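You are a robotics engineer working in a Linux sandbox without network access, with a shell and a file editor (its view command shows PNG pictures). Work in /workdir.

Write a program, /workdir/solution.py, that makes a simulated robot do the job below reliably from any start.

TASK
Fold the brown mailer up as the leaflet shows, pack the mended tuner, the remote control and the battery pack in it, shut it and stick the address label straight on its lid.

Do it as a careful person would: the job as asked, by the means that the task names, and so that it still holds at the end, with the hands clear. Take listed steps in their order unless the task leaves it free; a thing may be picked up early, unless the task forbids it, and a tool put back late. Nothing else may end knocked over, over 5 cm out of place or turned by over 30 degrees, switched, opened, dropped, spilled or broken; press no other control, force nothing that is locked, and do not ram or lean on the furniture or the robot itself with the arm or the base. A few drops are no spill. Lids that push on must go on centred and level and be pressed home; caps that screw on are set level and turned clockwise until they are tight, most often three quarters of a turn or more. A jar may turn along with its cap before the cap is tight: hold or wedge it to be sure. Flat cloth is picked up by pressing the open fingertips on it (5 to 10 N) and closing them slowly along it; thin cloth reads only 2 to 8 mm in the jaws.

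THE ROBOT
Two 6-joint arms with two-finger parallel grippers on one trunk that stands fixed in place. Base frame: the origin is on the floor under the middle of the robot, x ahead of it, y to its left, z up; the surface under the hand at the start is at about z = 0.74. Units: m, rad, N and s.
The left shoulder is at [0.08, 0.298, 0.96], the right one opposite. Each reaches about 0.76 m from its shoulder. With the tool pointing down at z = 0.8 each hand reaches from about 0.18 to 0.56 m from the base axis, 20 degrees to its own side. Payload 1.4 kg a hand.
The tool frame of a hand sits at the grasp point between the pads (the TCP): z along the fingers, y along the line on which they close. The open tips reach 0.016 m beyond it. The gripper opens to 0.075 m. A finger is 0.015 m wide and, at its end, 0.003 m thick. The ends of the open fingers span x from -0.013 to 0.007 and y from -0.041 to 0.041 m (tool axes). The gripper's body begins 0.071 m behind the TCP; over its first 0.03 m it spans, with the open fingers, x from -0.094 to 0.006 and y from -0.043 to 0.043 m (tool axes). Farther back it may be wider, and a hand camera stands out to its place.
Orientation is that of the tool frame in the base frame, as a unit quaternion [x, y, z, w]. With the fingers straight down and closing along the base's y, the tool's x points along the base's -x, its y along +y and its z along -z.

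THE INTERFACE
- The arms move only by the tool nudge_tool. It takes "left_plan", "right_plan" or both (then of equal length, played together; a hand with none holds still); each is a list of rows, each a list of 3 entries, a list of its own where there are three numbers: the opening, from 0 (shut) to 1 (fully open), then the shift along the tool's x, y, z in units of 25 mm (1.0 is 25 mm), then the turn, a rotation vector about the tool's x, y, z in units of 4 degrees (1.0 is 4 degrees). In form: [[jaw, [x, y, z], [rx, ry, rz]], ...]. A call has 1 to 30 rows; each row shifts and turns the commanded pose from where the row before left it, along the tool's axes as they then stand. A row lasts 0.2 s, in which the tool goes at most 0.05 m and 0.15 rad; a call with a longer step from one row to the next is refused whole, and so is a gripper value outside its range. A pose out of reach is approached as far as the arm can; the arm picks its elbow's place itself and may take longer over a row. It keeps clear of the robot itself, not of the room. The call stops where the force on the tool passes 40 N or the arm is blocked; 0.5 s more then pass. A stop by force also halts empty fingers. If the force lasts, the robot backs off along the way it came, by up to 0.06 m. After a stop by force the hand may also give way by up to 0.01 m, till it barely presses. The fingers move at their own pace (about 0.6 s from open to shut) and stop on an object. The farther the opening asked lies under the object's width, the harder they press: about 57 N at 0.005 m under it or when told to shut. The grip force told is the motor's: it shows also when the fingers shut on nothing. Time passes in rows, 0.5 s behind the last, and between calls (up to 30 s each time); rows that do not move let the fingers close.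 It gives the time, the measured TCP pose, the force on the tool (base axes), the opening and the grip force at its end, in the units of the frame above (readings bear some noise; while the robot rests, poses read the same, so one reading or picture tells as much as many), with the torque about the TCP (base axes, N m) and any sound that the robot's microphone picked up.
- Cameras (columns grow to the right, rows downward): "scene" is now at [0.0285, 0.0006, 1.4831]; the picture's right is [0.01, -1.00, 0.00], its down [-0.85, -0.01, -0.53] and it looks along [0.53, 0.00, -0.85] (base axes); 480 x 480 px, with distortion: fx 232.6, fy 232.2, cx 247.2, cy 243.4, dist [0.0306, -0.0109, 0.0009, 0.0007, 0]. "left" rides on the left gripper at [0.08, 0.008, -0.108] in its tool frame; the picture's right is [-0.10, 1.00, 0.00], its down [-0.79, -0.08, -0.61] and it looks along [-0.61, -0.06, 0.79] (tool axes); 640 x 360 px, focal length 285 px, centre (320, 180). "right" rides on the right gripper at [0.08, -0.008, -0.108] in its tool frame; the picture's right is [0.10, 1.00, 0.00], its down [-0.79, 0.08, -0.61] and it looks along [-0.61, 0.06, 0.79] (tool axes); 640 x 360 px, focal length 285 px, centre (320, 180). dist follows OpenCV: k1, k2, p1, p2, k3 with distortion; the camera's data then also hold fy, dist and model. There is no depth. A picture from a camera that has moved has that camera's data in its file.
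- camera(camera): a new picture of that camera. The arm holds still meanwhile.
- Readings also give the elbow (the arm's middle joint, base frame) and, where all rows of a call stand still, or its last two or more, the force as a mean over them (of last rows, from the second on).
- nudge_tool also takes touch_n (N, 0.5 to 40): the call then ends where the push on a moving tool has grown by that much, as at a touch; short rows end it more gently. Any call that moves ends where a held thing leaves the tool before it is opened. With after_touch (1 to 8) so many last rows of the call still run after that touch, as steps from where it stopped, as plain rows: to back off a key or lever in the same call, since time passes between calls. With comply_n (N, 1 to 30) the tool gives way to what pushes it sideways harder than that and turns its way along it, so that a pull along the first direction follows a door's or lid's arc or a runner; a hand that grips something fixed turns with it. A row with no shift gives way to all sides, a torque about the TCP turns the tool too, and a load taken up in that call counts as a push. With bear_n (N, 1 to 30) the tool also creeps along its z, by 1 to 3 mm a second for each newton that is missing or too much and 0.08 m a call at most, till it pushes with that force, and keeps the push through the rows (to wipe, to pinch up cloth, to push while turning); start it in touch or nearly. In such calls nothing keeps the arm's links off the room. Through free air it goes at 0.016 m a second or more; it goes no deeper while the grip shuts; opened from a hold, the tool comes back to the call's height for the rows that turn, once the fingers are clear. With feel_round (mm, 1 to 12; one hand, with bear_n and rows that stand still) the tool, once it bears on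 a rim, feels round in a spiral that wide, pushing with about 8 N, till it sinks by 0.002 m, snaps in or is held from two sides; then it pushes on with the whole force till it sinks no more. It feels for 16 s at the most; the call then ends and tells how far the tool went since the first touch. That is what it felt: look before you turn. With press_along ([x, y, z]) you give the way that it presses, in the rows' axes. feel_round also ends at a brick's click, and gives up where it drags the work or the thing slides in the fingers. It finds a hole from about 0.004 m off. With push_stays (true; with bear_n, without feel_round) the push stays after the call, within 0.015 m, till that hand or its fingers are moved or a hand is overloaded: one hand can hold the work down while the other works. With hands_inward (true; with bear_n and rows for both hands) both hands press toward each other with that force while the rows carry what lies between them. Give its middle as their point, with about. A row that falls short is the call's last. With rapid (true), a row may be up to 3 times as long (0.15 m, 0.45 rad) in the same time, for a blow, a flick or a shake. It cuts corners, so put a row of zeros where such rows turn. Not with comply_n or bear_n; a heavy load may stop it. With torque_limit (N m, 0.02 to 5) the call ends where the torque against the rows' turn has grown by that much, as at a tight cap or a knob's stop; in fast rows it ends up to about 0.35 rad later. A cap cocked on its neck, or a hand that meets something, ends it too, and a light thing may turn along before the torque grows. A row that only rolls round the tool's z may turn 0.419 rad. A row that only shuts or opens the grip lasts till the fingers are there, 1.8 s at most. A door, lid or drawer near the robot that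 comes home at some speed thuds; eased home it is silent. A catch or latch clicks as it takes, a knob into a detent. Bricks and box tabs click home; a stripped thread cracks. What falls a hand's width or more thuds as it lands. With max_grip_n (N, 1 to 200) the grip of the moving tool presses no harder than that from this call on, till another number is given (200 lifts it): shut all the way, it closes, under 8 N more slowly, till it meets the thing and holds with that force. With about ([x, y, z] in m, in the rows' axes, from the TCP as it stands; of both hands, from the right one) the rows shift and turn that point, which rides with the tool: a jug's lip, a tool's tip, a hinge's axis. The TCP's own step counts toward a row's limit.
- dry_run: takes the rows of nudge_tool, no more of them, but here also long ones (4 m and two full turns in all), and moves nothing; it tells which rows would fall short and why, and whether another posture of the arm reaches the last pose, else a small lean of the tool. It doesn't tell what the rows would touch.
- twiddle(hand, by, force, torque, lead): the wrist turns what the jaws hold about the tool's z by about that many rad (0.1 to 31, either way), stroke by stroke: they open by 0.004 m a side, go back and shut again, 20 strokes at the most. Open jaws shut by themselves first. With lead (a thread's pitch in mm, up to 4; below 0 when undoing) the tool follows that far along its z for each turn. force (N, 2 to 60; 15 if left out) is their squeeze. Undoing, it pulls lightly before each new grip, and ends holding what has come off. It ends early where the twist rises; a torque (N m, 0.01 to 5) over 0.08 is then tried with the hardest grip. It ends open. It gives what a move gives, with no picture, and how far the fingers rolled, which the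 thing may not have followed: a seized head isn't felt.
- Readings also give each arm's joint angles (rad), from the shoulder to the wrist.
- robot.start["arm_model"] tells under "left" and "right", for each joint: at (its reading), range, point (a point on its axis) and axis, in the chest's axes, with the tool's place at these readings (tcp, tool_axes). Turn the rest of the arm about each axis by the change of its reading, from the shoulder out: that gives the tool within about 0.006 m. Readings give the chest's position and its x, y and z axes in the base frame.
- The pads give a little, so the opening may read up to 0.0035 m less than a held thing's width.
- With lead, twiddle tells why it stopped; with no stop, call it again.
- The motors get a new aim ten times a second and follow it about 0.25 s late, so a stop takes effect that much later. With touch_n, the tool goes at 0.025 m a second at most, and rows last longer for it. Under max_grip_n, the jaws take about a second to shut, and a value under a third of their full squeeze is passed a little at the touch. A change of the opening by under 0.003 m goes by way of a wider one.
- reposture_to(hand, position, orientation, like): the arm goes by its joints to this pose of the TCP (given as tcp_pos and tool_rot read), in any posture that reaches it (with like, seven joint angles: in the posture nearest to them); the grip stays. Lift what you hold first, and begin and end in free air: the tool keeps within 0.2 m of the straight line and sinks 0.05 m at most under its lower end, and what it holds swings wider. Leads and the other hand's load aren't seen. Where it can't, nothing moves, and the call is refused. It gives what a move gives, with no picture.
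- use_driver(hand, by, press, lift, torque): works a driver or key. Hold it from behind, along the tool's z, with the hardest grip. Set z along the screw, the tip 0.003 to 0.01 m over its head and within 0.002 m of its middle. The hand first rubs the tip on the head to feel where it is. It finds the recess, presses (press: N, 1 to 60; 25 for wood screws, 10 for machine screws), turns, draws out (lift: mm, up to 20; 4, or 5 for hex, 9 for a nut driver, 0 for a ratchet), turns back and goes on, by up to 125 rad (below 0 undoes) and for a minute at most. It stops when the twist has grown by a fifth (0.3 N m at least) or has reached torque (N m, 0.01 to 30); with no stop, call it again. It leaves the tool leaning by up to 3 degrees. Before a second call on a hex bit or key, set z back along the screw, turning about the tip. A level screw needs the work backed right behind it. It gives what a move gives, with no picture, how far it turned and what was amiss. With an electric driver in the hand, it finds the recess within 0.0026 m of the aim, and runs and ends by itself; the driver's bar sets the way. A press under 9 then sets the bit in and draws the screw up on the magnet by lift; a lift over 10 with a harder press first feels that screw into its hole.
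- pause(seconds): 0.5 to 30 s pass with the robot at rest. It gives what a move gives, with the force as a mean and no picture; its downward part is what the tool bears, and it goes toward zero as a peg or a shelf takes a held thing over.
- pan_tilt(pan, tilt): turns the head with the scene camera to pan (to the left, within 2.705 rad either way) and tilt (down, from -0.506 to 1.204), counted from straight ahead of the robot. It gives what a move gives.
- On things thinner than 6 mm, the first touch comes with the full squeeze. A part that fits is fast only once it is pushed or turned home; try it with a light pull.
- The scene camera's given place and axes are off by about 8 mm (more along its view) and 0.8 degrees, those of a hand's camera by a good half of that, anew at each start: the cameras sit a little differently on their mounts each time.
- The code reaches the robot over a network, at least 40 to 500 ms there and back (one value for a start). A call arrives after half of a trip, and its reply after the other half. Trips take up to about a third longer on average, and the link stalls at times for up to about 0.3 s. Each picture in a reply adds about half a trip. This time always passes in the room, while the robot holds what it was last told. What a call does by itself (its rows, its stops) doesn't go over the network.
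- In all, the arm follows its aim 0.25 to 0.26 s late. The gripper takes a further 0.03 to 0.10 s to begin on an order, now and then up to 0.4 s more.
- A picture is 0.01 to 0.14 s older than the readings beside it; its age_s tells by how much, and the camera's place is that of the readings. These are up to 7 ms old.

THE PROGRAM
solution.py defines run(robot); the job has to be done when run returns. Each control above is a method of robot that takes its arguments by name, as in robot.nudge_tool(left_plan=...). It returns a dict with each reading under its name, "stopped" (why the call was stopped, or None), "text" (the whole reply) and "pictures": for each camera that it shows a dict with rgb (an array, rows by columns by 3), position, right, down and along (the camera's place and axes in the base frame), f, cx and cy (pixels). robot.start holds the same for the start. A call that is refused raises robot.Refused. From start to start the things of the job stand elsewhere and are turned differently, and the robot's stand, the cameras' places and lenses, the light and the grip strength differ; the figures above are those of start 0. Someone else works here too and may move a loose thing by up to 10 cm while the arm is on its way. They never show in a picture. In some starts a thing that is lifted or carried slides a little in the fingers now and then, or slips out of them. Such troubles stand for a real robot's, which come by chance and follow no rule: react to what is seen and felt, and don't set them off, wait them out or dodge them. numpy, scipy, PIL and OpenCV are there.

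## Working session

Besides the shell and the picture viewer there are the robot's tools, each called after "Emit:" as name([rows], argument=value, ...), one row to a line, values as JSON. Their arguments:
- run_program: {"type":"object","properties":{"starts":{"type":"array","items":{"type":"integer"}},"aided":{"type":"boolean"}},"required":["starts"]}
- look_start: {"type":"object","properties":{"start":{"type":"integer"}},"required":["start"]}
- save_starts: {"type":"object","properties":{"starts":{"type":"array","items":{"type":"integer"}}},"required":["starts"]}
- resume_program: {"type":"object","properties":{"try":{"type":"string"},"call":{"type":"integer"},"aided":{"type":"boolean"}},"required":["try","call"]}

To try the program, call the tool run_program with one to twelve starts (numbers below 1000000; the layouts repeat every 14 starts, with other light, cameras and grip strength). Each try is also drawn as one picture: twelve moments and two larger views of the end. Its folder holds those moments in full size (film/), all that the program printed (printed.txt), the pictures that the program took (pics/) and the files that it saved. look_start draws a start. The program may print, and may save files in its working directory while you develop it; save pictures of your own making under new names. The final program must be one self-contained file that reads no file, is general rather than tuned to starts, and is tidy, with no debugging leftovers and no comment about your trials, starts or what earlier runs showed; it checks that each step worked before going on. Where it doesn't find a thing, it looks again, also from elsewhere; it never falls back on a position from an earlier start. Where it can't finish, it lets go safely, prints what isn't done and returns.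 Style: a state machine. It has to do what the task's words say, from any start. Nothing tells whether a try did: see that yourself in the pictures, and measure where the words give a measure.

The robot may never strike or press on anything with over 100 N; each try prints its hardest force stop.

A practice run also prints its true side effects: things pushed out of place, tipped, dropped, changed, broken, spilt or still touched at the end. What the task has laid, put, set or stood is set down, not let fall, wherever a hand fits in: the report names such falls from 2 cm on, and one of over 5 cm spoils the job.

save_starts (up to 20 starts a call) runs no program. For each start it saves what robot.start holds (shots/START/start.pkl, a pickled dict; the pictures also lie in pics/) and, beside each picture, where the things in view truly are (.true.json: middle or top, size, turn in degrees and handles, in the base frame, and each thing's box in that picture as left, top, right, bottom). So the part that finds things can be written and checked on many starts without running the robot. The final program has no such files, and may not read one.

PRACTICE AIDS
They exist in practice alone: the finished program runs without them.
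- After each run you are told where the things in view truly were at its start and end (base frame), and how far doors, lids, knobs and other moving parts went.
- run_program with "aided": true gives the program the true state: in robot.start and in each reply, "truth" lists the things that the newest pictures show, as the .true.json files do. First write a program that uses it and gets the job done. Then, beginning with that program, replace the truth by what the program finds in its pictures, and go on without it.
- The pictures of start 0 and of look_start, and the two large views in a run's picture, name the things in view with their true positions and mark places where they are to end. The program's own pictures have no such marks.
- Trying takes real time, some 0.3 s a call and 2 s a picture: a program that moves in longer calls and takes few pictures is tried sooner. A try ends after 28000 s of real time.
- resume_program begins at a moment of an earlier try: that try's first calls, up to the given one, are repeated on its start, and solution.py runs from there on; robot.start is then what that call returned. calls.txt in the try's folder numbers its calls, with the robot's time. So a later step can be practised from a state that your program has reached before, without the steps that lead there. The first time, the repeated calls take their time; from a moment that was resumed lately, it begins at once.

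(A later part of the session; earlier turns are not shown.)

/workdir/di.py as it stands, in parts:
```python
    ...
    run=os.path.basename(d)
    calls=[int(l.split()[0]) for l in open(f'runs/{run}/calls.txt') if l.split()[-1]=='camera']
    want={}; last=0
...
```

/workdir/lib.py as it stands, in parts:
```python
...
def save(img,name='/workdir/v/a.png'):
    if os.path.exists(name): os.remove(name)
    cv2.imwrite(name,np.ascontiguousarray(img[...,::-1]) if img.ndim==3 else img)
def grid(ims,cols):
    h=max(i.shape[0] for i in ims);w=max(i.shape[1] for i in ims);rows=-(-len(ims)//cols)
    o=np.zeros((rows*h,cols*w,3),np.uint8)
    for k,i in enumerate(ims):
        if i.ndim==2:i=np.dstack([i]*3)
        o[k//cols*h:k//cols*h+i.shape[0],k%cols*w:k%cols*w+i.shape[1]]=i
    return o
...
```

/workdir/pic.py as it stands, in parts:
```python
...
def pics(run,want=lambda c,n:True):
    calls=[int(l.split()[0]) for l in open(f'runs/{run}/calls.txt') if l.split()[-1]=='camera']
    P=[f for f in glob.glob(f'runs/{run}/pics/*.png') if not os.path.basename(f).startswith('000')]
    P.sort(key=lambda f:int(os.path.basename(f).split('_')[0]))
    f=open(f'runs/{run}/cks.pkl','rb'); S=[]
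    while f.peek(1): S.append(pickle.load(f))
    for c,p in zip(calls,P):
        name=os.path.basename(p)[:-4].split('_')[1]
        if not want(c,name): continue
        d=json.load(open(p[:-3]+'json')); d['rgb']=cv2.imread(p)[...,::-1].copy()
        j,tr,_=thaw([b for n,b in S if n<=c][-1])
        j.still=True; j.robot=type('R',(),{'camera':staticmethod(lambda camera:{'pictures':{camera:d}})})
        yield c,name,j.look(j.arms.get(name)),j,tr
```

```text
truly, at the start (base frame, m): brown mailer middle [0.266, -0.03, 0.741], turned -121.0 degrees; mended tuner middle [0.439, 0.241, 0.749], turned -176.0 degrees; brown mailer inside top [0.269, -0.032, 0.743], turned -121.0 degrees; remote control middle [0.244, 0.238, 0.748], turned -72.0 degrees; battery pack middle [0.496, 0.154, 0.748], turned 26.0 degrees; address label middle [0.265, -0.473, 0.815], turned -90.0 degrees; brown mailer left inner wall middle [0.378, 0.158, 0.741], turned to 0.0 degrees (shut 90.0, open 0.0); brown mailer right back ear middle [0.285, -0.192, 0.741], turned to 0.0 degrees (shut 90.0, open 0.0); brown mailer left wall top middle [0.358, 0.124, 0.741], turned to 0.0 degrees (shut 90.0, open 0.0); brown mailer back wall middle [0.352, -0.082, 0.741], turned to -0.0 degrees (shut 90.0, open 0.0); brown mailer left outer wall middle [0.337, 0.09, 0.741], turned to -0.0 degrees (shut 90.0, open 0.0); brown mailer right outer wall middle [0.194, -0.15, 0.741], turned to -0.0 degrees (shut 90.0, open 0.0); brown mailer right lid wing middle [0.376, -0.235, 0.741], turned to 0.0 degrees (shut 90.0, open 0.0); brown mailer left front ear middle [0.247, 0.131, 0.741], turned to -0.0 degrees (shut 90.0, open 0.0); brown mailer lid middle [0.437, -0.132, 0.741], turned to -0.0 degrees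 (shut 90.0, open 0.0); brown mailer right wall top middle [0.174, -0.185, 0.741], turned to 0.0 degrees (shut 90.0, open 0.0)
truly, at the end (base frame, m): address label middle [0.46, -0.082, 0.814], turned -76.0 degrees; label feeder middle [0.298, -0.473, 0.777], turned -90.0 degrees; folded grey t-shirt middle [0.357, 0.467, 0.769], turned -88.0 degrees; folded grey t-shirt middle [0.375, 0.468, 0.749], turned -91.0 degrees; green t-shirt middle [0.528, -0.506, 0.763], its own corners (two of the hem, then the upper outer ends) [[0.596, -0.447, 0.746], [0.512, -0.527, 0.742], [0.485, -0.341, 0.741], [0.65, -0.414, 0.742]], the middle of its top edge [0.544, -0.371, 0.748], 21% lying open; white button middle [0.287, 0.689, 0.755], turned -90.0 degrees; brown mailer right front ear middle [0.441, -0.161, 0.779], turned to 89.5 degrees (shut 90.0, open 0.0); brown mailer right wall top middle [0.479, -0.152, 0.815], turned to 86.8 degrees (shut 90.0, open 0.0); black socket collar middle [0.34, 0.705, 0.753], turned -90.0 degrees; range knob middle [0.395, 0.7, 0.76], turned -90.0 degrees; black button middle [0.287, 0.731, 0.755], turned -90.0 degrees; brown mailer right outer wall middle [0.48, -0.155, 0.778], turned to 89.6 degrees (shut 90.0, open 0.0); brown mailer right inner wall middle [0.478, -0.148, 0.779], turned to 92.7 degrees (shut 90.0, open 0.0); brown mailer right lid wing middle [0.477, -0.137, 0.785], turned to 103.0 degrees (shut 90.0, open 0.0); red socket collar middle [0.34, 0.751, 0.753], turned -90.0 degrees; display block middle [0.457, 0.71, 0.755], turned -90.0 degrees
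truly, parts that move: brown mailer left inner wall turns from 90 (shut) to 0 (open) degrees: 0 at the start, 0 to 110.9 on the way, 89.9 at the end; brown mailer right back ear turns from 90 (shut) to 0 (open) degrees: 0 at the start, -4.9 to 170.7 on the way, 89.6 at the end; brown mailer left wall top turns from 90 (shut) to 0 (open) degrees: 0 at the start, 0 to 99.3 on the way, 89.4 at the end; brown mailer back wall turns from 90 (shut) to 0 (open) degrees: -0 at the start, -0 to 98.6 on the way, 90.3 at the end; brown mailer left outer wall turns from 90 (shut) to 0 (open) degrees: -0 at the start, -0.1 to 90.4 on the way, 89.6 at the end; brown mailer right outer wall turns from 90 (shut) to 0 (open) degrees: -0 at the start, -0.5 to 90.4 on the way, 89.6 at the end; brown mailer right lid wing turns from 90 (shut) to 0 (open) degrees: 0 at the start, -10.1 to 172 on the way, 103 at the end; brown mailer left front ear turns from 90 (shut) to 0 (open) degrees: -0 at the start, -0 to 172 on the way, 89.6 at the end
raise_front_wall: the front wall slipped from the fingers
pack: the mended tuner slipped from the fingers
The mailer is folded, packed, shut and labelled.

start 121: the program ran to its end; ended at 1390 s after 804 calls; force stops 0; side effects: none; picture: runs/109_start121/film.png
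truly, at the start (base frame, m): brown mailer middle [0.355, 0.123, 0.741], turned -97.0 degrees; mended tuner middle [0.639, 0.32, 0.749], turned -2.0 degrees; brown mailer inside top [0.359, 0.123, 0.743], turned -97.0 degrees; remote control middle [0.324, 0.42, 0.748], turned -74.0 degrees; battery pack middle [0.601, 0.416, 0.748], turned -97.0 degrees; address label middle [0.317, -0.223, 0.815], turned -112.0 degrees; brown mailer left front ear middle [0.273, 0.264, 0.741], turned to -0.0 degrees (shut 90.0, open 0.0); brown mailer right front ear middle [0.24, 0.008, 0.741], turned to -0.0 degrees (shut 90.0, open 0.0); brown mailer left wall top middle [0.378, 0.302, 0.741], turned to 0.0 degrees (shut 90.0, open 0.0); brown mailer left outer wall middle [0.373, 0.262, 0.741], turned to -0.0 degrees (shut 90.0, open 0.0); brown mailer right outer wall middle [0.337, -0.016, 0.741], turned to 0.0 degrees (shut 90.0, open 0.0); brown mailer right wall top middle [0.332, -0.055, 0.741], turned to 0.0 degrees (shut 90.0, open 0.0); brown mailer left inner wall middle [0.383, 0.341, 0.741], turned to 0.0 degrees (shut 90.0, open 0.0); brown mailer right inner wall middle [0.327, -0.094, 0.741], turned to 0.0 degrees (shut 90.0, open 0.0); brown mailer front wall middle [0.255, 0.136, 0.741], turned to 0.0 degrees (shut 90.0, open 0.0); brown mailer right back ear middle [0.437, -0.017, 0.741], turned to 0.0 degrees (shut 90.0, open 0.0)
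truly, at the end (base frame, m): address label middle [0.465, -0.02, 0.814], turned -66.0 degrees; label feeder middle [0.347, -0.236, 0.777], turned -112.0 degrees; folded grey t-shirt middle [0.459, 0.661, 0.769], turned -89.0 degrees; folded grey t-shirt middle [0.476, 0.666, 0.749], turned -91.0 degrees; brown mailer left wall top middle [0.419, 0.093, 0.815], turned to 88.4 degrees (shut 90.0, open 0.0); brown mailer left outer wall middle [0.418, 0.096, 0.778], turned to 89.6 degrees (shut 90.0, open 0.0); brown mailer right front ear middle [0.462, -0.107, 0.779], turned to 89.6 degrees (shut 90.0, open 0.0); brown mailer right wall top middle [0.498, -0.092, 0.815], turned to 86.4 degrees (shut 90.0, open 0.0); green t-shirt middle [0.628, -0.306, 0.763], its own corners (two of the hem, then the upper outer ends) [[0.696, -0.247, 0.746], [0.612, -0.327, 0.742], [0.585, -0.141, 0.741], [0.75, -0.214, 0.742]], the middle of its top edge [0.644, -0.171, 0.748], 21% lying open
truly, parts that move: brown mailer left front ear turns from 90 (shut) to 0 (open) degrees: -0 at the start, -0 to 172 on the way, 89.7 at the end; brown mailer right front ear turns from 90 (shut) to 0 (open) degrees: -0 at the start, -0 to 172 on the way, 89.6 at the end; brown mailer left wall top turns from 90 (shut) to 0 (open) degrees: 0 at the start, -0.5 to 99.5 on the way, 88.4 at the end; brown mailer left outer wall turns from 90 (shut) to 0 (open) degrees: -0 at the start, -0.1 to 90.4 on the way, 89.6 at the end; brown mailer right outer wall turns from 90 (shut) to 0 (open) degrees: 0 at the start, -0.6 to 90.3 on the way, 89.6 at the end; brown mailer right wall top turns from 90 (shut) to 0 (open) degrees: 0 at the start, -0.2 to 90.8 on the way, 86.4 at the end; brown mailer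 left inner wall turns from 90 (shut) to 0 (open) degrees: 0 at the start, -0.7 to 110.9 on the way, 91 at the end; brown mailer right inner wall turns from 90 (shut) to 0 (open) degrees: 0 at the start, -0.4 to 108.8 on the way, 93 at the end
raise_front_wall: the front wall slipped from the fingers
pack: the battery pack slipped from the fingers
The mailer is folded, packed, shut and labelled.

start 123: the program ran to its end; ended at 1123 s after 689 calls; force stops 0; side effects: none; picture: runs/109_start123/film.png
truly, at the start (base frame, m): brown mailer middle [0.386, -0.011, 0.741], turned -87.0 degrees; mended tuner middle [0.547, 0.233, 0.749], turned 5.0 degrees; brown mailer inside top [0.39, -0.011, 0.743], turned -87.0 degrees; remote control middle [0.358, 0.298, 0.748], turned -81.0 degrees; battery pack middle [0.706, 0.187, 0.748], turned -135.0 degrees; address label middle [0.378, -0.364, 0.815], turned -98.0 degrees; brown mailer right front ear middle [0.293, -0.145, 0.741], turned to -0.0 degrees (shut 90.0, open 0.0); brown mailer front wall middle [0.286, -0.016, 0.741], turned to 0.0 degrees (shut 90.0, open 0.0); brown mailer right outer wall middle [0.393, -0.151, 0.741], turned to -0.0 degrees (shut 90.0, open 0.0); folded grey t-shirt middle [0.458, 0.511, 0.769], turned -89.0 degrees; brown mailer right wall top middle [0.395, -0.191, 0.741], turned to 0.0 degrees (shut 90.0, open 0.0); folded grey t-shirt middle [0.475, 0.516, 0.749], turned -91.0 degrees; brown mailer right inner wall middle [0.397, -0.23, 0.741], turned to 0.0 degrees (shut 90.0, open 0.0); brown mailer right back ear middle [0.491, -0.135, 0.741], turned to 0.0 degrees (shut 90.0, open 0.0); brown mailer back wall middle [0.487, -0.006, 0.741],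 turned to 0.0 degrees (shut 90.0, open 0.0); white button middle [0.387, 0.739, 0.755], turned -90.0 degrees
truly, at the end (base frame, m): address label middle [0.46, -0.079, 0.814], turned -74.0 degrees; label feeder middle [0.411, -0.368, 0.777], turned -97.0 degrees; folded grey t-shirt middle [0.458, 0.511, 0.769], turned -89.0 degrees; folded grey t-shirt middle [0.475, 0.516, 0.749], turned -91.0 degrees; brown mailer right front ear middle [0.445, -0.163, 0.779], turned to 89.6 degrees (shut 90.0, open 0.0); brown mailer right wall top middle [0.482, -0.152, 0.815], turned to 86.3 degrees (shut 90.0, open 0.0); brown mailer right outer wall middle [0.483, -0.155, 0.778], turned to 89.6 degrees (shut 90.0, open 0.0); brown mailer right inner wall middle [0.481, -0.149, 0.779], turned to 93.1 degrees (shut 90.0, open 0.0); brown mailer right lid wing middle [0.48, -0.138, 0.785], turned to 103.0 degrees (shut 90.0, open 0.0); brown mailer front wall middle [0.39, -0.075, 0.778], turned to 84.3 degrees (shut 90.0, open 0.0); brown mailer tuck flap middle [0.396, -0.073, 0.777], turned to 87.7 degrees (shut 90.0, open 0.0); green t-shirt middle [0.628, -0.456, 0.763], its own corners (two of the hem, then the upper outer ends) [[0.696, -0.396, 0.746], [0.612, -0.477, 0.742], [0.585, -0.291, 0.741], [0.75, -0.364, 0.742]], the middle of its top edge [0.644, -0.32, 0.748], 21% lying open
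truly, parts that move: brown mailer right front ear turns from 90 (shut) to 0 (open) degrees: -0 at the start, -0 to 172 on the way, 89.6 at the end; brown mailer front wall turns from 90 (shut) to 0 (open) degrees: 0 at the start, -0.7 to 92.1 on the way, 84.3 at the end; brown mailer right outer wall turns from 90 (shut) to 0 (open) degrees: -0 at the start, -0.4 to 90.3 on the way, 89.6 at the end; brown mailer right wall top turns from 90 (shut) to 0 (open) degrees: 0 at the start, 0 to 91.1 on the way, 86.3 at the end; brown mailer right inner wall turns from 90 (shut) to 0 (open) degrees: 0 at the start, -0.2 to 112.3 on the way, 93.1 at the end; brown mailer right back ear turns from 90 (shut) to 0 (open) degrees: 0 at the start, -5.9 to 169.1 on the way, 89.6 at the end; brown mailer back wall turns from 90 (shut) to 0 (open) degrees: 0 at the start, 0 to 91.2 on the way, 90.4 at the end; brown mailer left inner wall turns from 90 (shut) to 0 (open) degrees: 0 at the start, -0.3 to 111.1 on the way, 90.4 at the end
The mailer is folded, packed, shut and labelled.

start 125: the program ran to its end; ended at 1077 s after 696 calls; force stops 0; side effects: none; picture: runs/109_start125/film.png
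truly, at the start (base frame, m): brown mailer middle [0.338, 0.011, 0.741], turned -94.0 degrees; mended tuner middle [0.51, 0.327, 0.749], turned 35.0 degrees; brown mailer inside top [0.342, 0.011, 0.743], turned -94.0 degrees; remote control middle [0.3, 0.352, 0.748], turned -86.0 degrees; battery pack middle [0.236, 0.275, 0.748], turned -97.0 degrees; address label middle [0.253, -0.364, 0.815], turned -113.0 degrees; label feeder middle [0.283, -0.377, 0.777], turned -113.0 degrees; brown mailer left inner wall middle [0.354, 0.229, 0.742], turned to 0.0 degrees (shut 90.0, open 0.0); brown mailer left wall top middle [0.351, 0.19, 0.742], turned to 0.0 degrees (shut 90.0, open 0.0); brown mailer left outer wall middle [0.348, 0.151, 0.741], turned to 0.0 degrees (shut 90.0, open 0.0); brown mailer left front ear middle [0.249, 0.147, 0.741], turned to 0.0 degrees (shut 90.0, open 0.0); brown mailer left back ear middle [0.446, 0.132, 0.741], turned to 0.0 degrees (shut 90.0, open 0.0); brown mailer right inner wall middle [0.322, -0.208, 0.742], turned to 0.0 degrees (shut 90.0, open 0.0); brown mailer front wall middle [0.238, 0.018, 0.741], turned to 0.0 degrees (shut 90.0, open 0.0); brown mailer right wall top middle [0.325, -0.168, 0.742], turned to 0.0 degrees (shut 90.0, open 0.0); brown mailer left lid wing middle [0.546, 0.116, 0.741], turned to 0.0 degrees (shut 90.0, open 0.0)
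truly, at the end (base frame, m): address label middle [0.464, -0.08, 0.814], turned -75.0 degrees; label feeder middle [0.284, -0.377, 0.777], turned -113.0 degrees; folded grey t-shirt middle [0.408, 0.561, 0.769], turned -89.0 degrees; folded grey t-shirt middle [0.425, 0.566, 0.749], turned -91.0 degrees; brown mailer right front ear middle [0.442, -0.165, 0.779], turned to 89.7 degrees (shut 90.0, open 0.0); brown mailer right wall top middle [0.48, -0.155, 0.815], turned to 85.8 degrees (shut 90.0, open 0.0); green t-shirt middle [0.578, -0.406, 0.763], its own corners (two of the hem, then the upper outer ends) [[0.646, -0.346, 0.746], [0.562, -0.427, 0.742], [0.535, -0.241, 0.741], [0.7, -0.314, 0.742]], the middle of its top edge [0.594, -0.27, 0.748], 21% lying open; brown mailer right outer wall middle [0.481, -0.158, 0.778], turned to 89.6 degrees (shut 90.0, open 0.0); brown mailer right inner wall middle [0.479, -0.151, 0.779], turned to 93.6 degrees (shut 90.0, open 0.0); brown mailer right lid wing middle [0.479, -0.14, 0.785], turned to 103.0 degrees (shut 90.0, open 0.0); brown mailer front wall middle [0.388, -0.076, 0.778], turned to 84.2 degrees (shut 90.0, open 0.0); brown mailer tuck flap middle [0.395, -0.074, 0.777], turned to 86.8 degrees (shut 90.0, open 0.0)
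truly, parts that move: brown mailer left inner wall turns from 90 (shut) to 0 (open) degrees: 0 at the start, -0.2 to 111.4 on the way, 92.1 at the end; brown mailer left wall top turns from 90 (shut) to 0 (open) degrees: 0 at the start, -0.2 to 90.4 on the way, 87.2 at the end; brown mailer left outer wall turns from 90 (shut) to 0 (open) degrees: 0 at the start, -0.1 to 90.4 on the way, 89.6 at the end; brown mailer left front ear turns from 90 (shut) to 0 (open) degrees: 0 at the start, 0 to 172 on the way, 89.8 at the end; brown mailer left back ear turns from 90 (shut) to 0 (open) degrees: 0 at the start, -4.4 to 169.5 on the way, 89.6 at the end; brown mailer right inner wall turns from 90 (shut) to 0 (open) degrees: 0 at the start, -0.5 to 111.3 on the way, 93.6 at the end; brown mailer front wall turns from 90 (shut) to 0 (open) degrees: 0 at the start, 0 to 90.6 on the way, 84.2 at the end; brown mailer right wall top turns from 90 (shut) to 0 (open) degrees: 0 at the start, -0.2 to 91.5 on the way, 85.8 at the end
The mailer is folded, packed, shut and labelled.
```

View /workdir/runs/109_start121/film.png

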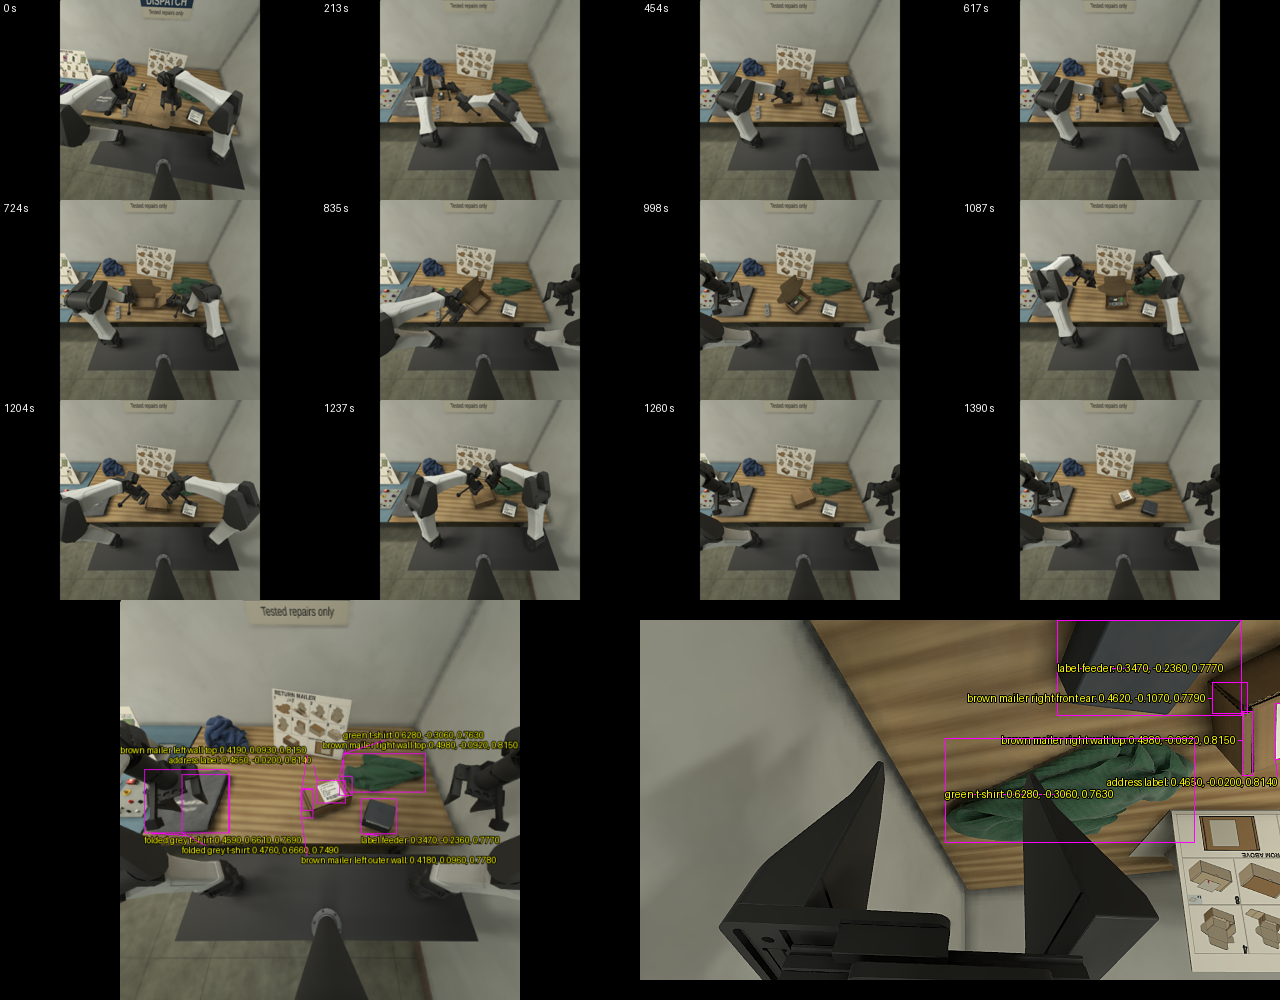

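View /workdir/runs/109_start118/film.png

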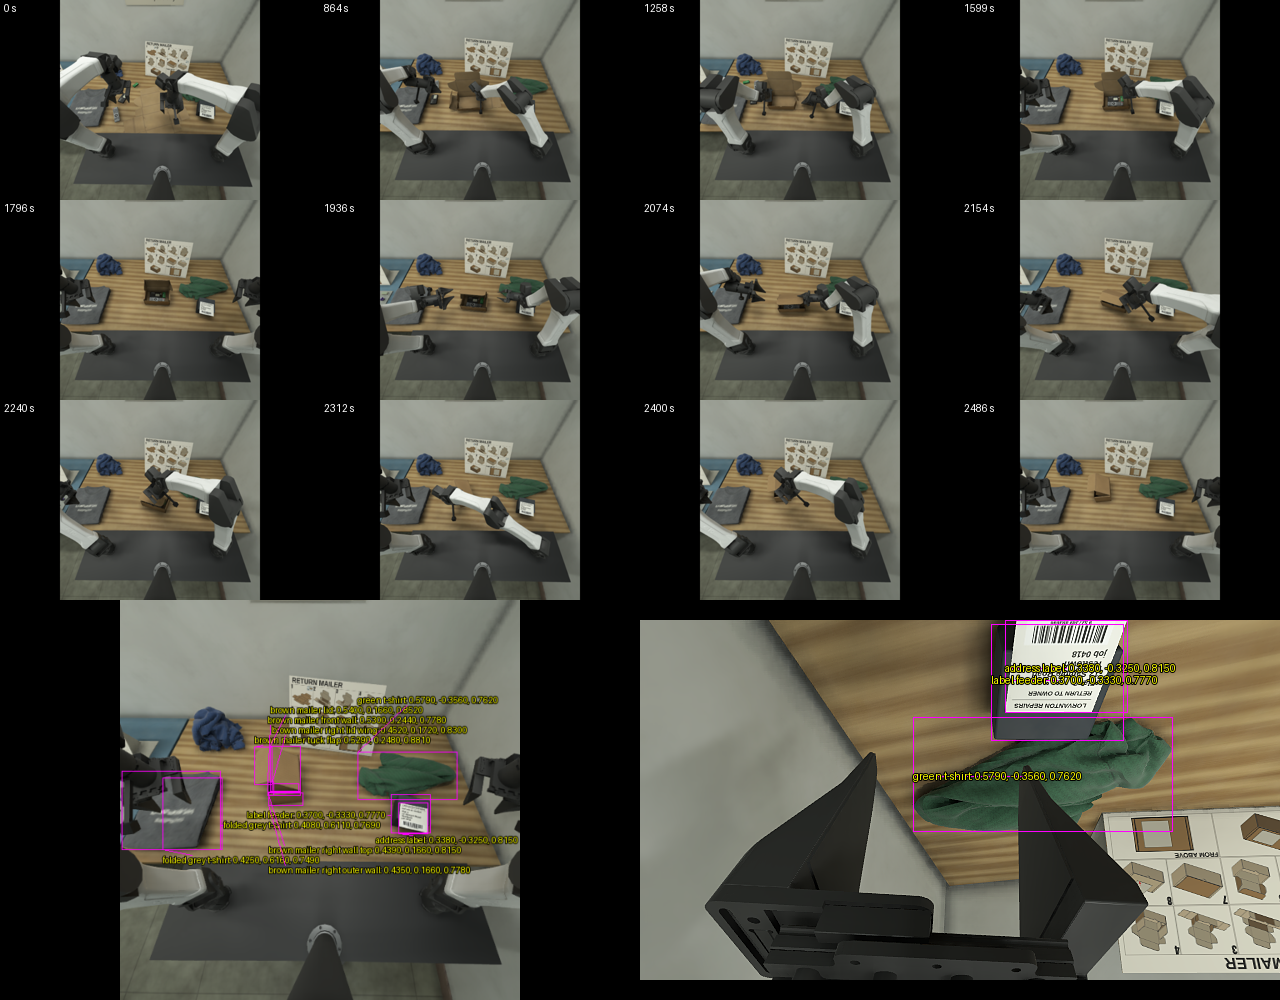

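```bash
cd /workdir && cp solution.py old/solution_109_tidy.py
grep -h -c "front wall slipped" runs/10[568]_*/log.txt | tr '\n' ' '; echo; grep -h "raise_front_wall+3[3-4]" runs/10[68]_*/log.txt | cut -c1-140; sed -n 165,200p runs/109_start116/calls.txt | cut -c1-100 | tr '\n' ';'
```

```text
0 0 0 0 0 0 0 0 0 0 0 0 0 0 0 0 0 0 0 0 0 0 0 0 0 0 0 0 0 0 0 0 0 0 0 0 
#222 raise_front_wall+33: (463,40)y-23 F=88 B=83 | le(8,-1,-3)F(-5,-3,4)w2.6
#166 raise_front_wall+33: (465,-13)y-23 F=89 B=86 ro=1 | le(5,-1,-7)F(-5,-3,4)w2.3
#135 raise_front_wall+33: (465,-41)y-24 F=88 B=84 rw=-10 | le(7,-1,-3)F(-5,-2,5)w2.4
#153 raise_front_wall+33: (472,5)y-23 F=87 B=86 | le(12,-1,1)F(-4,-2,6)w2.6
#187 raise_front_wall+33: (459,36)y-21 F=88 B=84 ro=1 | le(9,-1,-3)F(-3,-3,3)w2.2
#149 raise_front_wall+33: (460,-17)y-22 F=88 B=82 ro=1 | le(9,-1,-4)F(-4,-3,4)w2.4
#155 raise_front_wall+33: (463,-42)y-21 F=87 B=84 | le(10,-4,3)F(-5,-2,4)w2.4
#174 raise_front_wall+33: (459,4)y-24 F=88 B=81 | le(8,-2,-2)F(-4,-3,4)w2.7
#181 raise_front_wall+33: (473,-47)y-22 F=85 B=87 lo=1 | le(18,-5,13)F(-6,1,10)w2.5
#169 raise_front_wall+33: (460,96)y-22 F=86 B=79 Lid=-2 lo=1 rw=-8 | le(10,-7,0)F(-5,-4,5)w2.8
#164 raise_front_wall+33: (457,-6)y-23 F=88 B=76 | le(8,-3,0)F(-4,-3,7)w2.3
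#333 raise_front_wall+33: (428,-31)y-5 t2 F=92 ro=0 | le(-6,-2,-4)F(-6,2,3)w2.0
#483 raise_front_wall+33: (431,-24)y-7 t3 F=92 B=85 | le(-8,-1,-5)F(-5,1,3)w2.0
#157 raise_front_wall+33: (464,-24)y-22 F=89 B=85 | le(7,-1,-4)F(-5,-2,5)w2.3
#176 raise_front_wall+33: (463,34)y-22 F=87 B=81 ro=1 rw=-8 | le(10,0,-4)F(-3,-4,4)w2.2
#338 raise_front_wall+33: (444,35)y-19 t1 F=92 ro=2 rw=-3 | le(-5,1,-5)F(-5,-1,4)w2.2
#182 raise_front_wall+33: (465,-13)y-24 F=89 B=84 | le(4,-2,-3)F(-5,-3,5)w2.3
#164 raise_front_wall+33: (463,-44)y-22 F=87 B=83 | le(10,-4,2)F(-4,-1,6)w2.5
#168 raise_front_wall+33: (457,-8)y-22 F=88 B=78 | le(7,-4,0)F(-4,-3,5)w2.3
#152 raise_front_wall+33: (472,117)y-22 F=83 B=83 Lid=-4 lo=0 rw=-6 | le(22,-1,13)F(-3,1,12)w3.0
#202 raise_front_wall+33: (467,69)y-26 t1 F=90 B=80 | le(3,0,-9)F(-3,-3,2)w2.4
#173 raise_front_wall+33: (488,53)y-23 F=75 B=92 lo=0 ro=1 | le(20,-7,19)F(-4,0,14)w3.9
#182 raise_front_wall+33: (465,-18)y-22 F=86 B=84 ro=1 rw=-8 | le(15,-4,4)F(-5,0,6)w2.6
#186 raise_front_wall+33: (460,-41)y-20 F=87 B=82 lfe=-1 | le(11,-5,3)F(-5,0,6)w2.6
#182 raise_front_wall+33: (456,3)y-22 F=88 B=81 | le(8,-1,-2)F(-4,-2,6)w2.5
165 267.1 s camera;166 267.4 s camera;167 273.1 s nudge_tool;168 276.9 s nudge_tool;169 279.6 s nudge_tool;170 281.6 s nudge_tool;171 283.5 s nudge_tool;172 286.1 s nudge_tool;173 288.4 s nudge_tool;174 290.6 s nudge_tool;175 291.7 s pause;176 291.9 s camera;177 292.1 s camera;178 292.3 s camera;179 296.1 s nudge_tool;180 298.1 s nudge_tool;181 300.4 s nudge_tool;182 301.9 s reposture_to;183 303.2 s reposture_to;184 305.1 s nudge_tool;185 309.1 s nudge_tool;186 310.8 s nudge_tool;187 313.8 s nudge_tool;188 314.8 s reposture_to;189 315.6 s reposture_to;190 317.3 s nudge_tool;191 318.1 s reposture_to;192 319.0 s reposture_to;193 320.6 s nudge_tool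;194 324.3 s nudge_tool;195 330.4 s nudge_tool;196 331.9 s nudge_tool;197 333.5 s nudge_tool;198 336.4 s nudge_tool;199 342.1 s nudge_tool;200 343.2 s pause;
```

```bash
cd /workdir && cat > cp.py <<'E'
"""cp.py RUNDIR:call[,call] ... : the pictures taken by these calls"""
import sys,glob,os,cv2,numpy as np
from lib import save,grid
ims=[]
for a in sys.argv[1:]:
    run,cs=a.split(':')
    calls=[int(l.split()[0]) for l in open(f'runs/{run}/calls.txt') if l.split()[-1]=='camera']
    P=[f for f in glob.glob(f'runs/{run}/pics/*.png') if not os.path.basename(f).startswith('000')]
    P.sort(key=lambda f:int(os.path.basename(f).split('_')[0]))
    for c in cs.split(','):
        f=P[calls.index(int(c))]; im=cv2.imread(f)[...,::-1]
        im=cv2.resize(im[130:265,120:360],None,fx=8/3,fy=8/3,interpolation=cv2.INTER_CUBIC) if 'scene' in f else im[::-1,::-1]
        im=np.clip(255*(im/255.)**0.7,0,255).astype(np.uint8).copy(); cv2.putText(im,f'{run[4:]} {c}',(5,20),0,0.7,(255,0,0),2); ims.append(im)
save(grid(ims,2))
E
python3 cp.py 109_start116:164,166,176,178; cat src/dev.py | head -112 | cut -c1-220
```

```text
# ---------------------------------------------------------------- development helpers
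import pickle, time, io, traceback
_cks = open('cks.pkl', 'wb')
np.set_printoptions(precision=4, suppress=True, linewidth=220)
SHORT = {'front wall': 'F', 'back wall': 'B', 'lid': 'Lid', 'tuck flap': 'T', 'left front ear': 'lfe', 'right front ear': 'rfe', 'left back ear': 'lbe', 'right back ear': 'rbe',
         'left outer wall': 'lo', 'left wall top': 'lt', 'left inner wall': 'li', 'right outer wall': 'ro', 'right wall top': 'rt', 'right inner wall': 'ri', 'left lid wing': 'lw', 'right lid wing': 'rw'}
TR = {}
FRESH = set(); SEEN = set()
_log = open('log.txt', 'w')
_print = print
def print(*a):
    _print(*a, file=_log, flush=True)
def note(r):
    FRESH.clear()
    for t in r.get('truth') or []:
        TR[t['name']] = t; FRESH.add(t['name']); SEEN.add(t['name'])
    extra = [l for l in r['text'].split('\n') if not l.startswith(('t:', 'left_', 'right_', 'chest', 'head', 'left joints', 'right joints', 'taken', 'stops so far'))]
    if extra: print('   !!', ' | '.join(extra)[:400])
_take = Body.take
def take(self, r):
    _take(self, r); note(r)
    for a in self.arms.values():
        if getattr(a, 'miss', 0) > 0.002: print('   !! miss', a.hand, round(a.miss * 1000), np.degrees(a.q_goal).round().astype(int)); a.miss = 0
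    b = io.BytesIO(); keep = self.__dict__.pop('views', None); _P(b).dump((self, dict(TR), self.robot.n))
    if keep is not None: self.views = keep
    pickle.dump((self.robot.n, b.getvalue()), _cks); _cks.flush()
    if HALT and r['stopped'] and ('limit' in r['text'] or 'blocked' in r['text']): show(self, 'HALT'); raise SystemExit
HALT = False
Body.take = take
def true_box():
    t = TR['brown mailer']
    return vec(*t['centre'][:2], 0.74), rot(Z, t['yaw'] + 90)
def show(b, tag='', who='lr'):
    t = TR['brown mailer']; o, R = b.box.o, b.box.R
    s = ' '.join(f"{v}={TR['brown mailer ' + k]['now']:.0f}" for k, v in SHORT.items() if 'brown mailer ' + k in FRESH and abs(TR['brown mailer ' + k]['now'] - SHOWN.get(k, 0)) > 1.2 and not SHOWN.update({k: TR['brown ma
    f = lambda v: '(' + ','.join(f'{round(x * 1000)}' for x in v) + ')'
    print(f"#{b.robot.n} {tag}: {f(t['centre'][:2])}y{t['yaw'] + 90:.0f}{' t%d' % t['tilt'] if t['tilt'] else ''} {s} |", ' '.join(f"{a.hand[0]}e{f(R.T @ (a.now.p - a.goal.p))}F{f(R.T @ a.force / 1000)}" + (f'w{a.width *
SHOWN = {}
class Spy:
    def __init__(s, robot): s.r = robot; s.n = 0; s.start = robot.start; s.Refused = robot.Refused; note(robot.start)
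    def __getattr__(s, k):
        def f(**kw):
            s.n += 1
            r = getattr(s.r, k)(**kw)
            if k == 'camera': note(r)
            return r
        return f
class _P(pickle.Pickler):
    def persistent_id(s, o):
        if isinstance(o, Spy): return 'robot'
        if isinstance(o, type) and o.__module__ == Spy.__module__ and globals().get(o.__name__) is o: return o.__name__
def freeze(o, name):
    with open(name, 'wb') as f: _P(f).dump(o)
def thaw(name, robot=None):
    u = pickle.Unpickler.__new__(type('U', (pickle.Unpickler,), {'persistent_load': lambda s, k: robot if k == 'robot' else globals()[k]}))
    u.__init__(open(name, 'rb') if isinstance(name, str) else io.BytesIO(name)); return u.load()
def ck(j, name):
    freeze((j, dict(TR), j.robot.n), f'ck_{name}.pkl'); print(f'## checkpoint {name}: call {j.robot.n} t {j.reply["t"]}')
def stored(path, call):
    f = open(f'/workdir/runs/{path}/cks.pkl', 'rb'); got = None
    while f.peek(1):
        n, b = pickle.load(f)
        if n <= call: got = b
    return got
def resume(robot, path, call=None):
    spy = Spy(robot); fresh = dict(TR)
    j, tr, spy.n = thaw(stored(path, call) if call else '/workdir/runs/' + path + '.pkl', spy); TR.update(tr); TR.update(fresh)
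    spy.n = call or spy.n
    if hasattr(type(robot), 'adopt'): robot.adopt(j)
    return j
def retrack(j):
    if hasattr(type(j.robot.r),'adopt'): return
    t=TR['brown mailer']
    if not hasattr(j,'bias'): j.bias=(j.box.o[:2]-t['centre'][:2],j.box.yaw-t['yaw'])
    j.box=Frame([*(j.bias[0]+t['centre'][:2]),TABLE],j.bias[1]+t['yaw'])

import sys
_move = Body.move
def move(self, *keys, **kw):
    fr = sys._getframe(1)
    while fr.f_code.co_name in ('move', 'grip'): fr = fr.f_back
    try: _move(self, *keys, **kw)
    finally:
        if self.box is not None and TR: show(self, f'{fr.f_code.co_name}+{fr.f_lineno - fr.f_code.co_firstlineno}', ''.join(a.hand[0] for a in self.both if any(a in k for k in keys)))
Body.move = move
def mocked(j): return hasattr(type(j.robot.r), 'adopt')
def true_name(k):
    n, s = (k, 0) if isinstance(k, str) else k
    return 'brown mailer ' + {0: '', 1: 'left ', -1: 'right '}[s] + {'front': 'front wall', 'back': 'back wall', 'tuck': 'tuck flap', 'outer': 'outer wall', 'top': 'wall top', 'inner': 'inner wall', 'wing': 'lid wing'}.g
_data = open('looks.pkl', 'wb')
_track, _match = track_mailer, Bench.match_mailer
def match_mailer(j, reach, guesses):
    global track_mailer
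    if mocked(j): return []
    fr = sys._getframe(1)
    if fr.f_code.co_name == 'locate': fr = fr.f_back
    tag = f'{fr.f_code.co_name}+{fr.f_lineno - fr.f_code.co_firstlineno}'; SEEN.clear(); first = []
    loose = tuple(k for k in reach if reach[k] > 6)
    def track_mailer(views, frame, folds, reach):
        t0 = time.process_time(); B, f, q = _track(views, frame, folds, reach); t0 = time.process_time() - t0
        if not first:
            first.append(1); views = [copy(v) for v in views]
            for v in views: v.rgb = cv2.imencode('.jpg', v.rgb, [cv2.IMWRITE_JPEG_QUALITY, 97])[1]; v.robot = v.raw = None
            b = io.BytesIO(); _P(b).dump((j, views, loose, {k: TR[k] for k in SEEN})); pickle.dump((j.robot.n, tag, b.getvalue()), _data); _data.flush()
        s = ''
        if 'brown mailer' in SEEN:
            t = TR['brown mailer']; T = Frame([*(t['centre'][:2] + j.bias[0]), TABLE], t['yaw'] + j.bias[1])
            s = 'err(%.0f,%.0f,%.1f) ' % (*T.into(B.o)[:2] * 1e3, B.yaw - T.yaw)
        tf = {k: TR[true_name(k)]['now'] for k in f if true_name(k) in SEEN}
        print(f'   LOOK#{j.robot.n} {tag} q{q:.2f} {t0:.1f}s mv(%.0f,%.0f,%.0f)' % (*frame.into(B.o)[:2] * 1e3, B.yaw - frame.yaw), s + ' '.join(f"{SHORT[true_name(k)[13:]]}={f[k]:.0f}" + (f'/{tf[k]:.0f}' if k in tf else
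        return B, f, q
```

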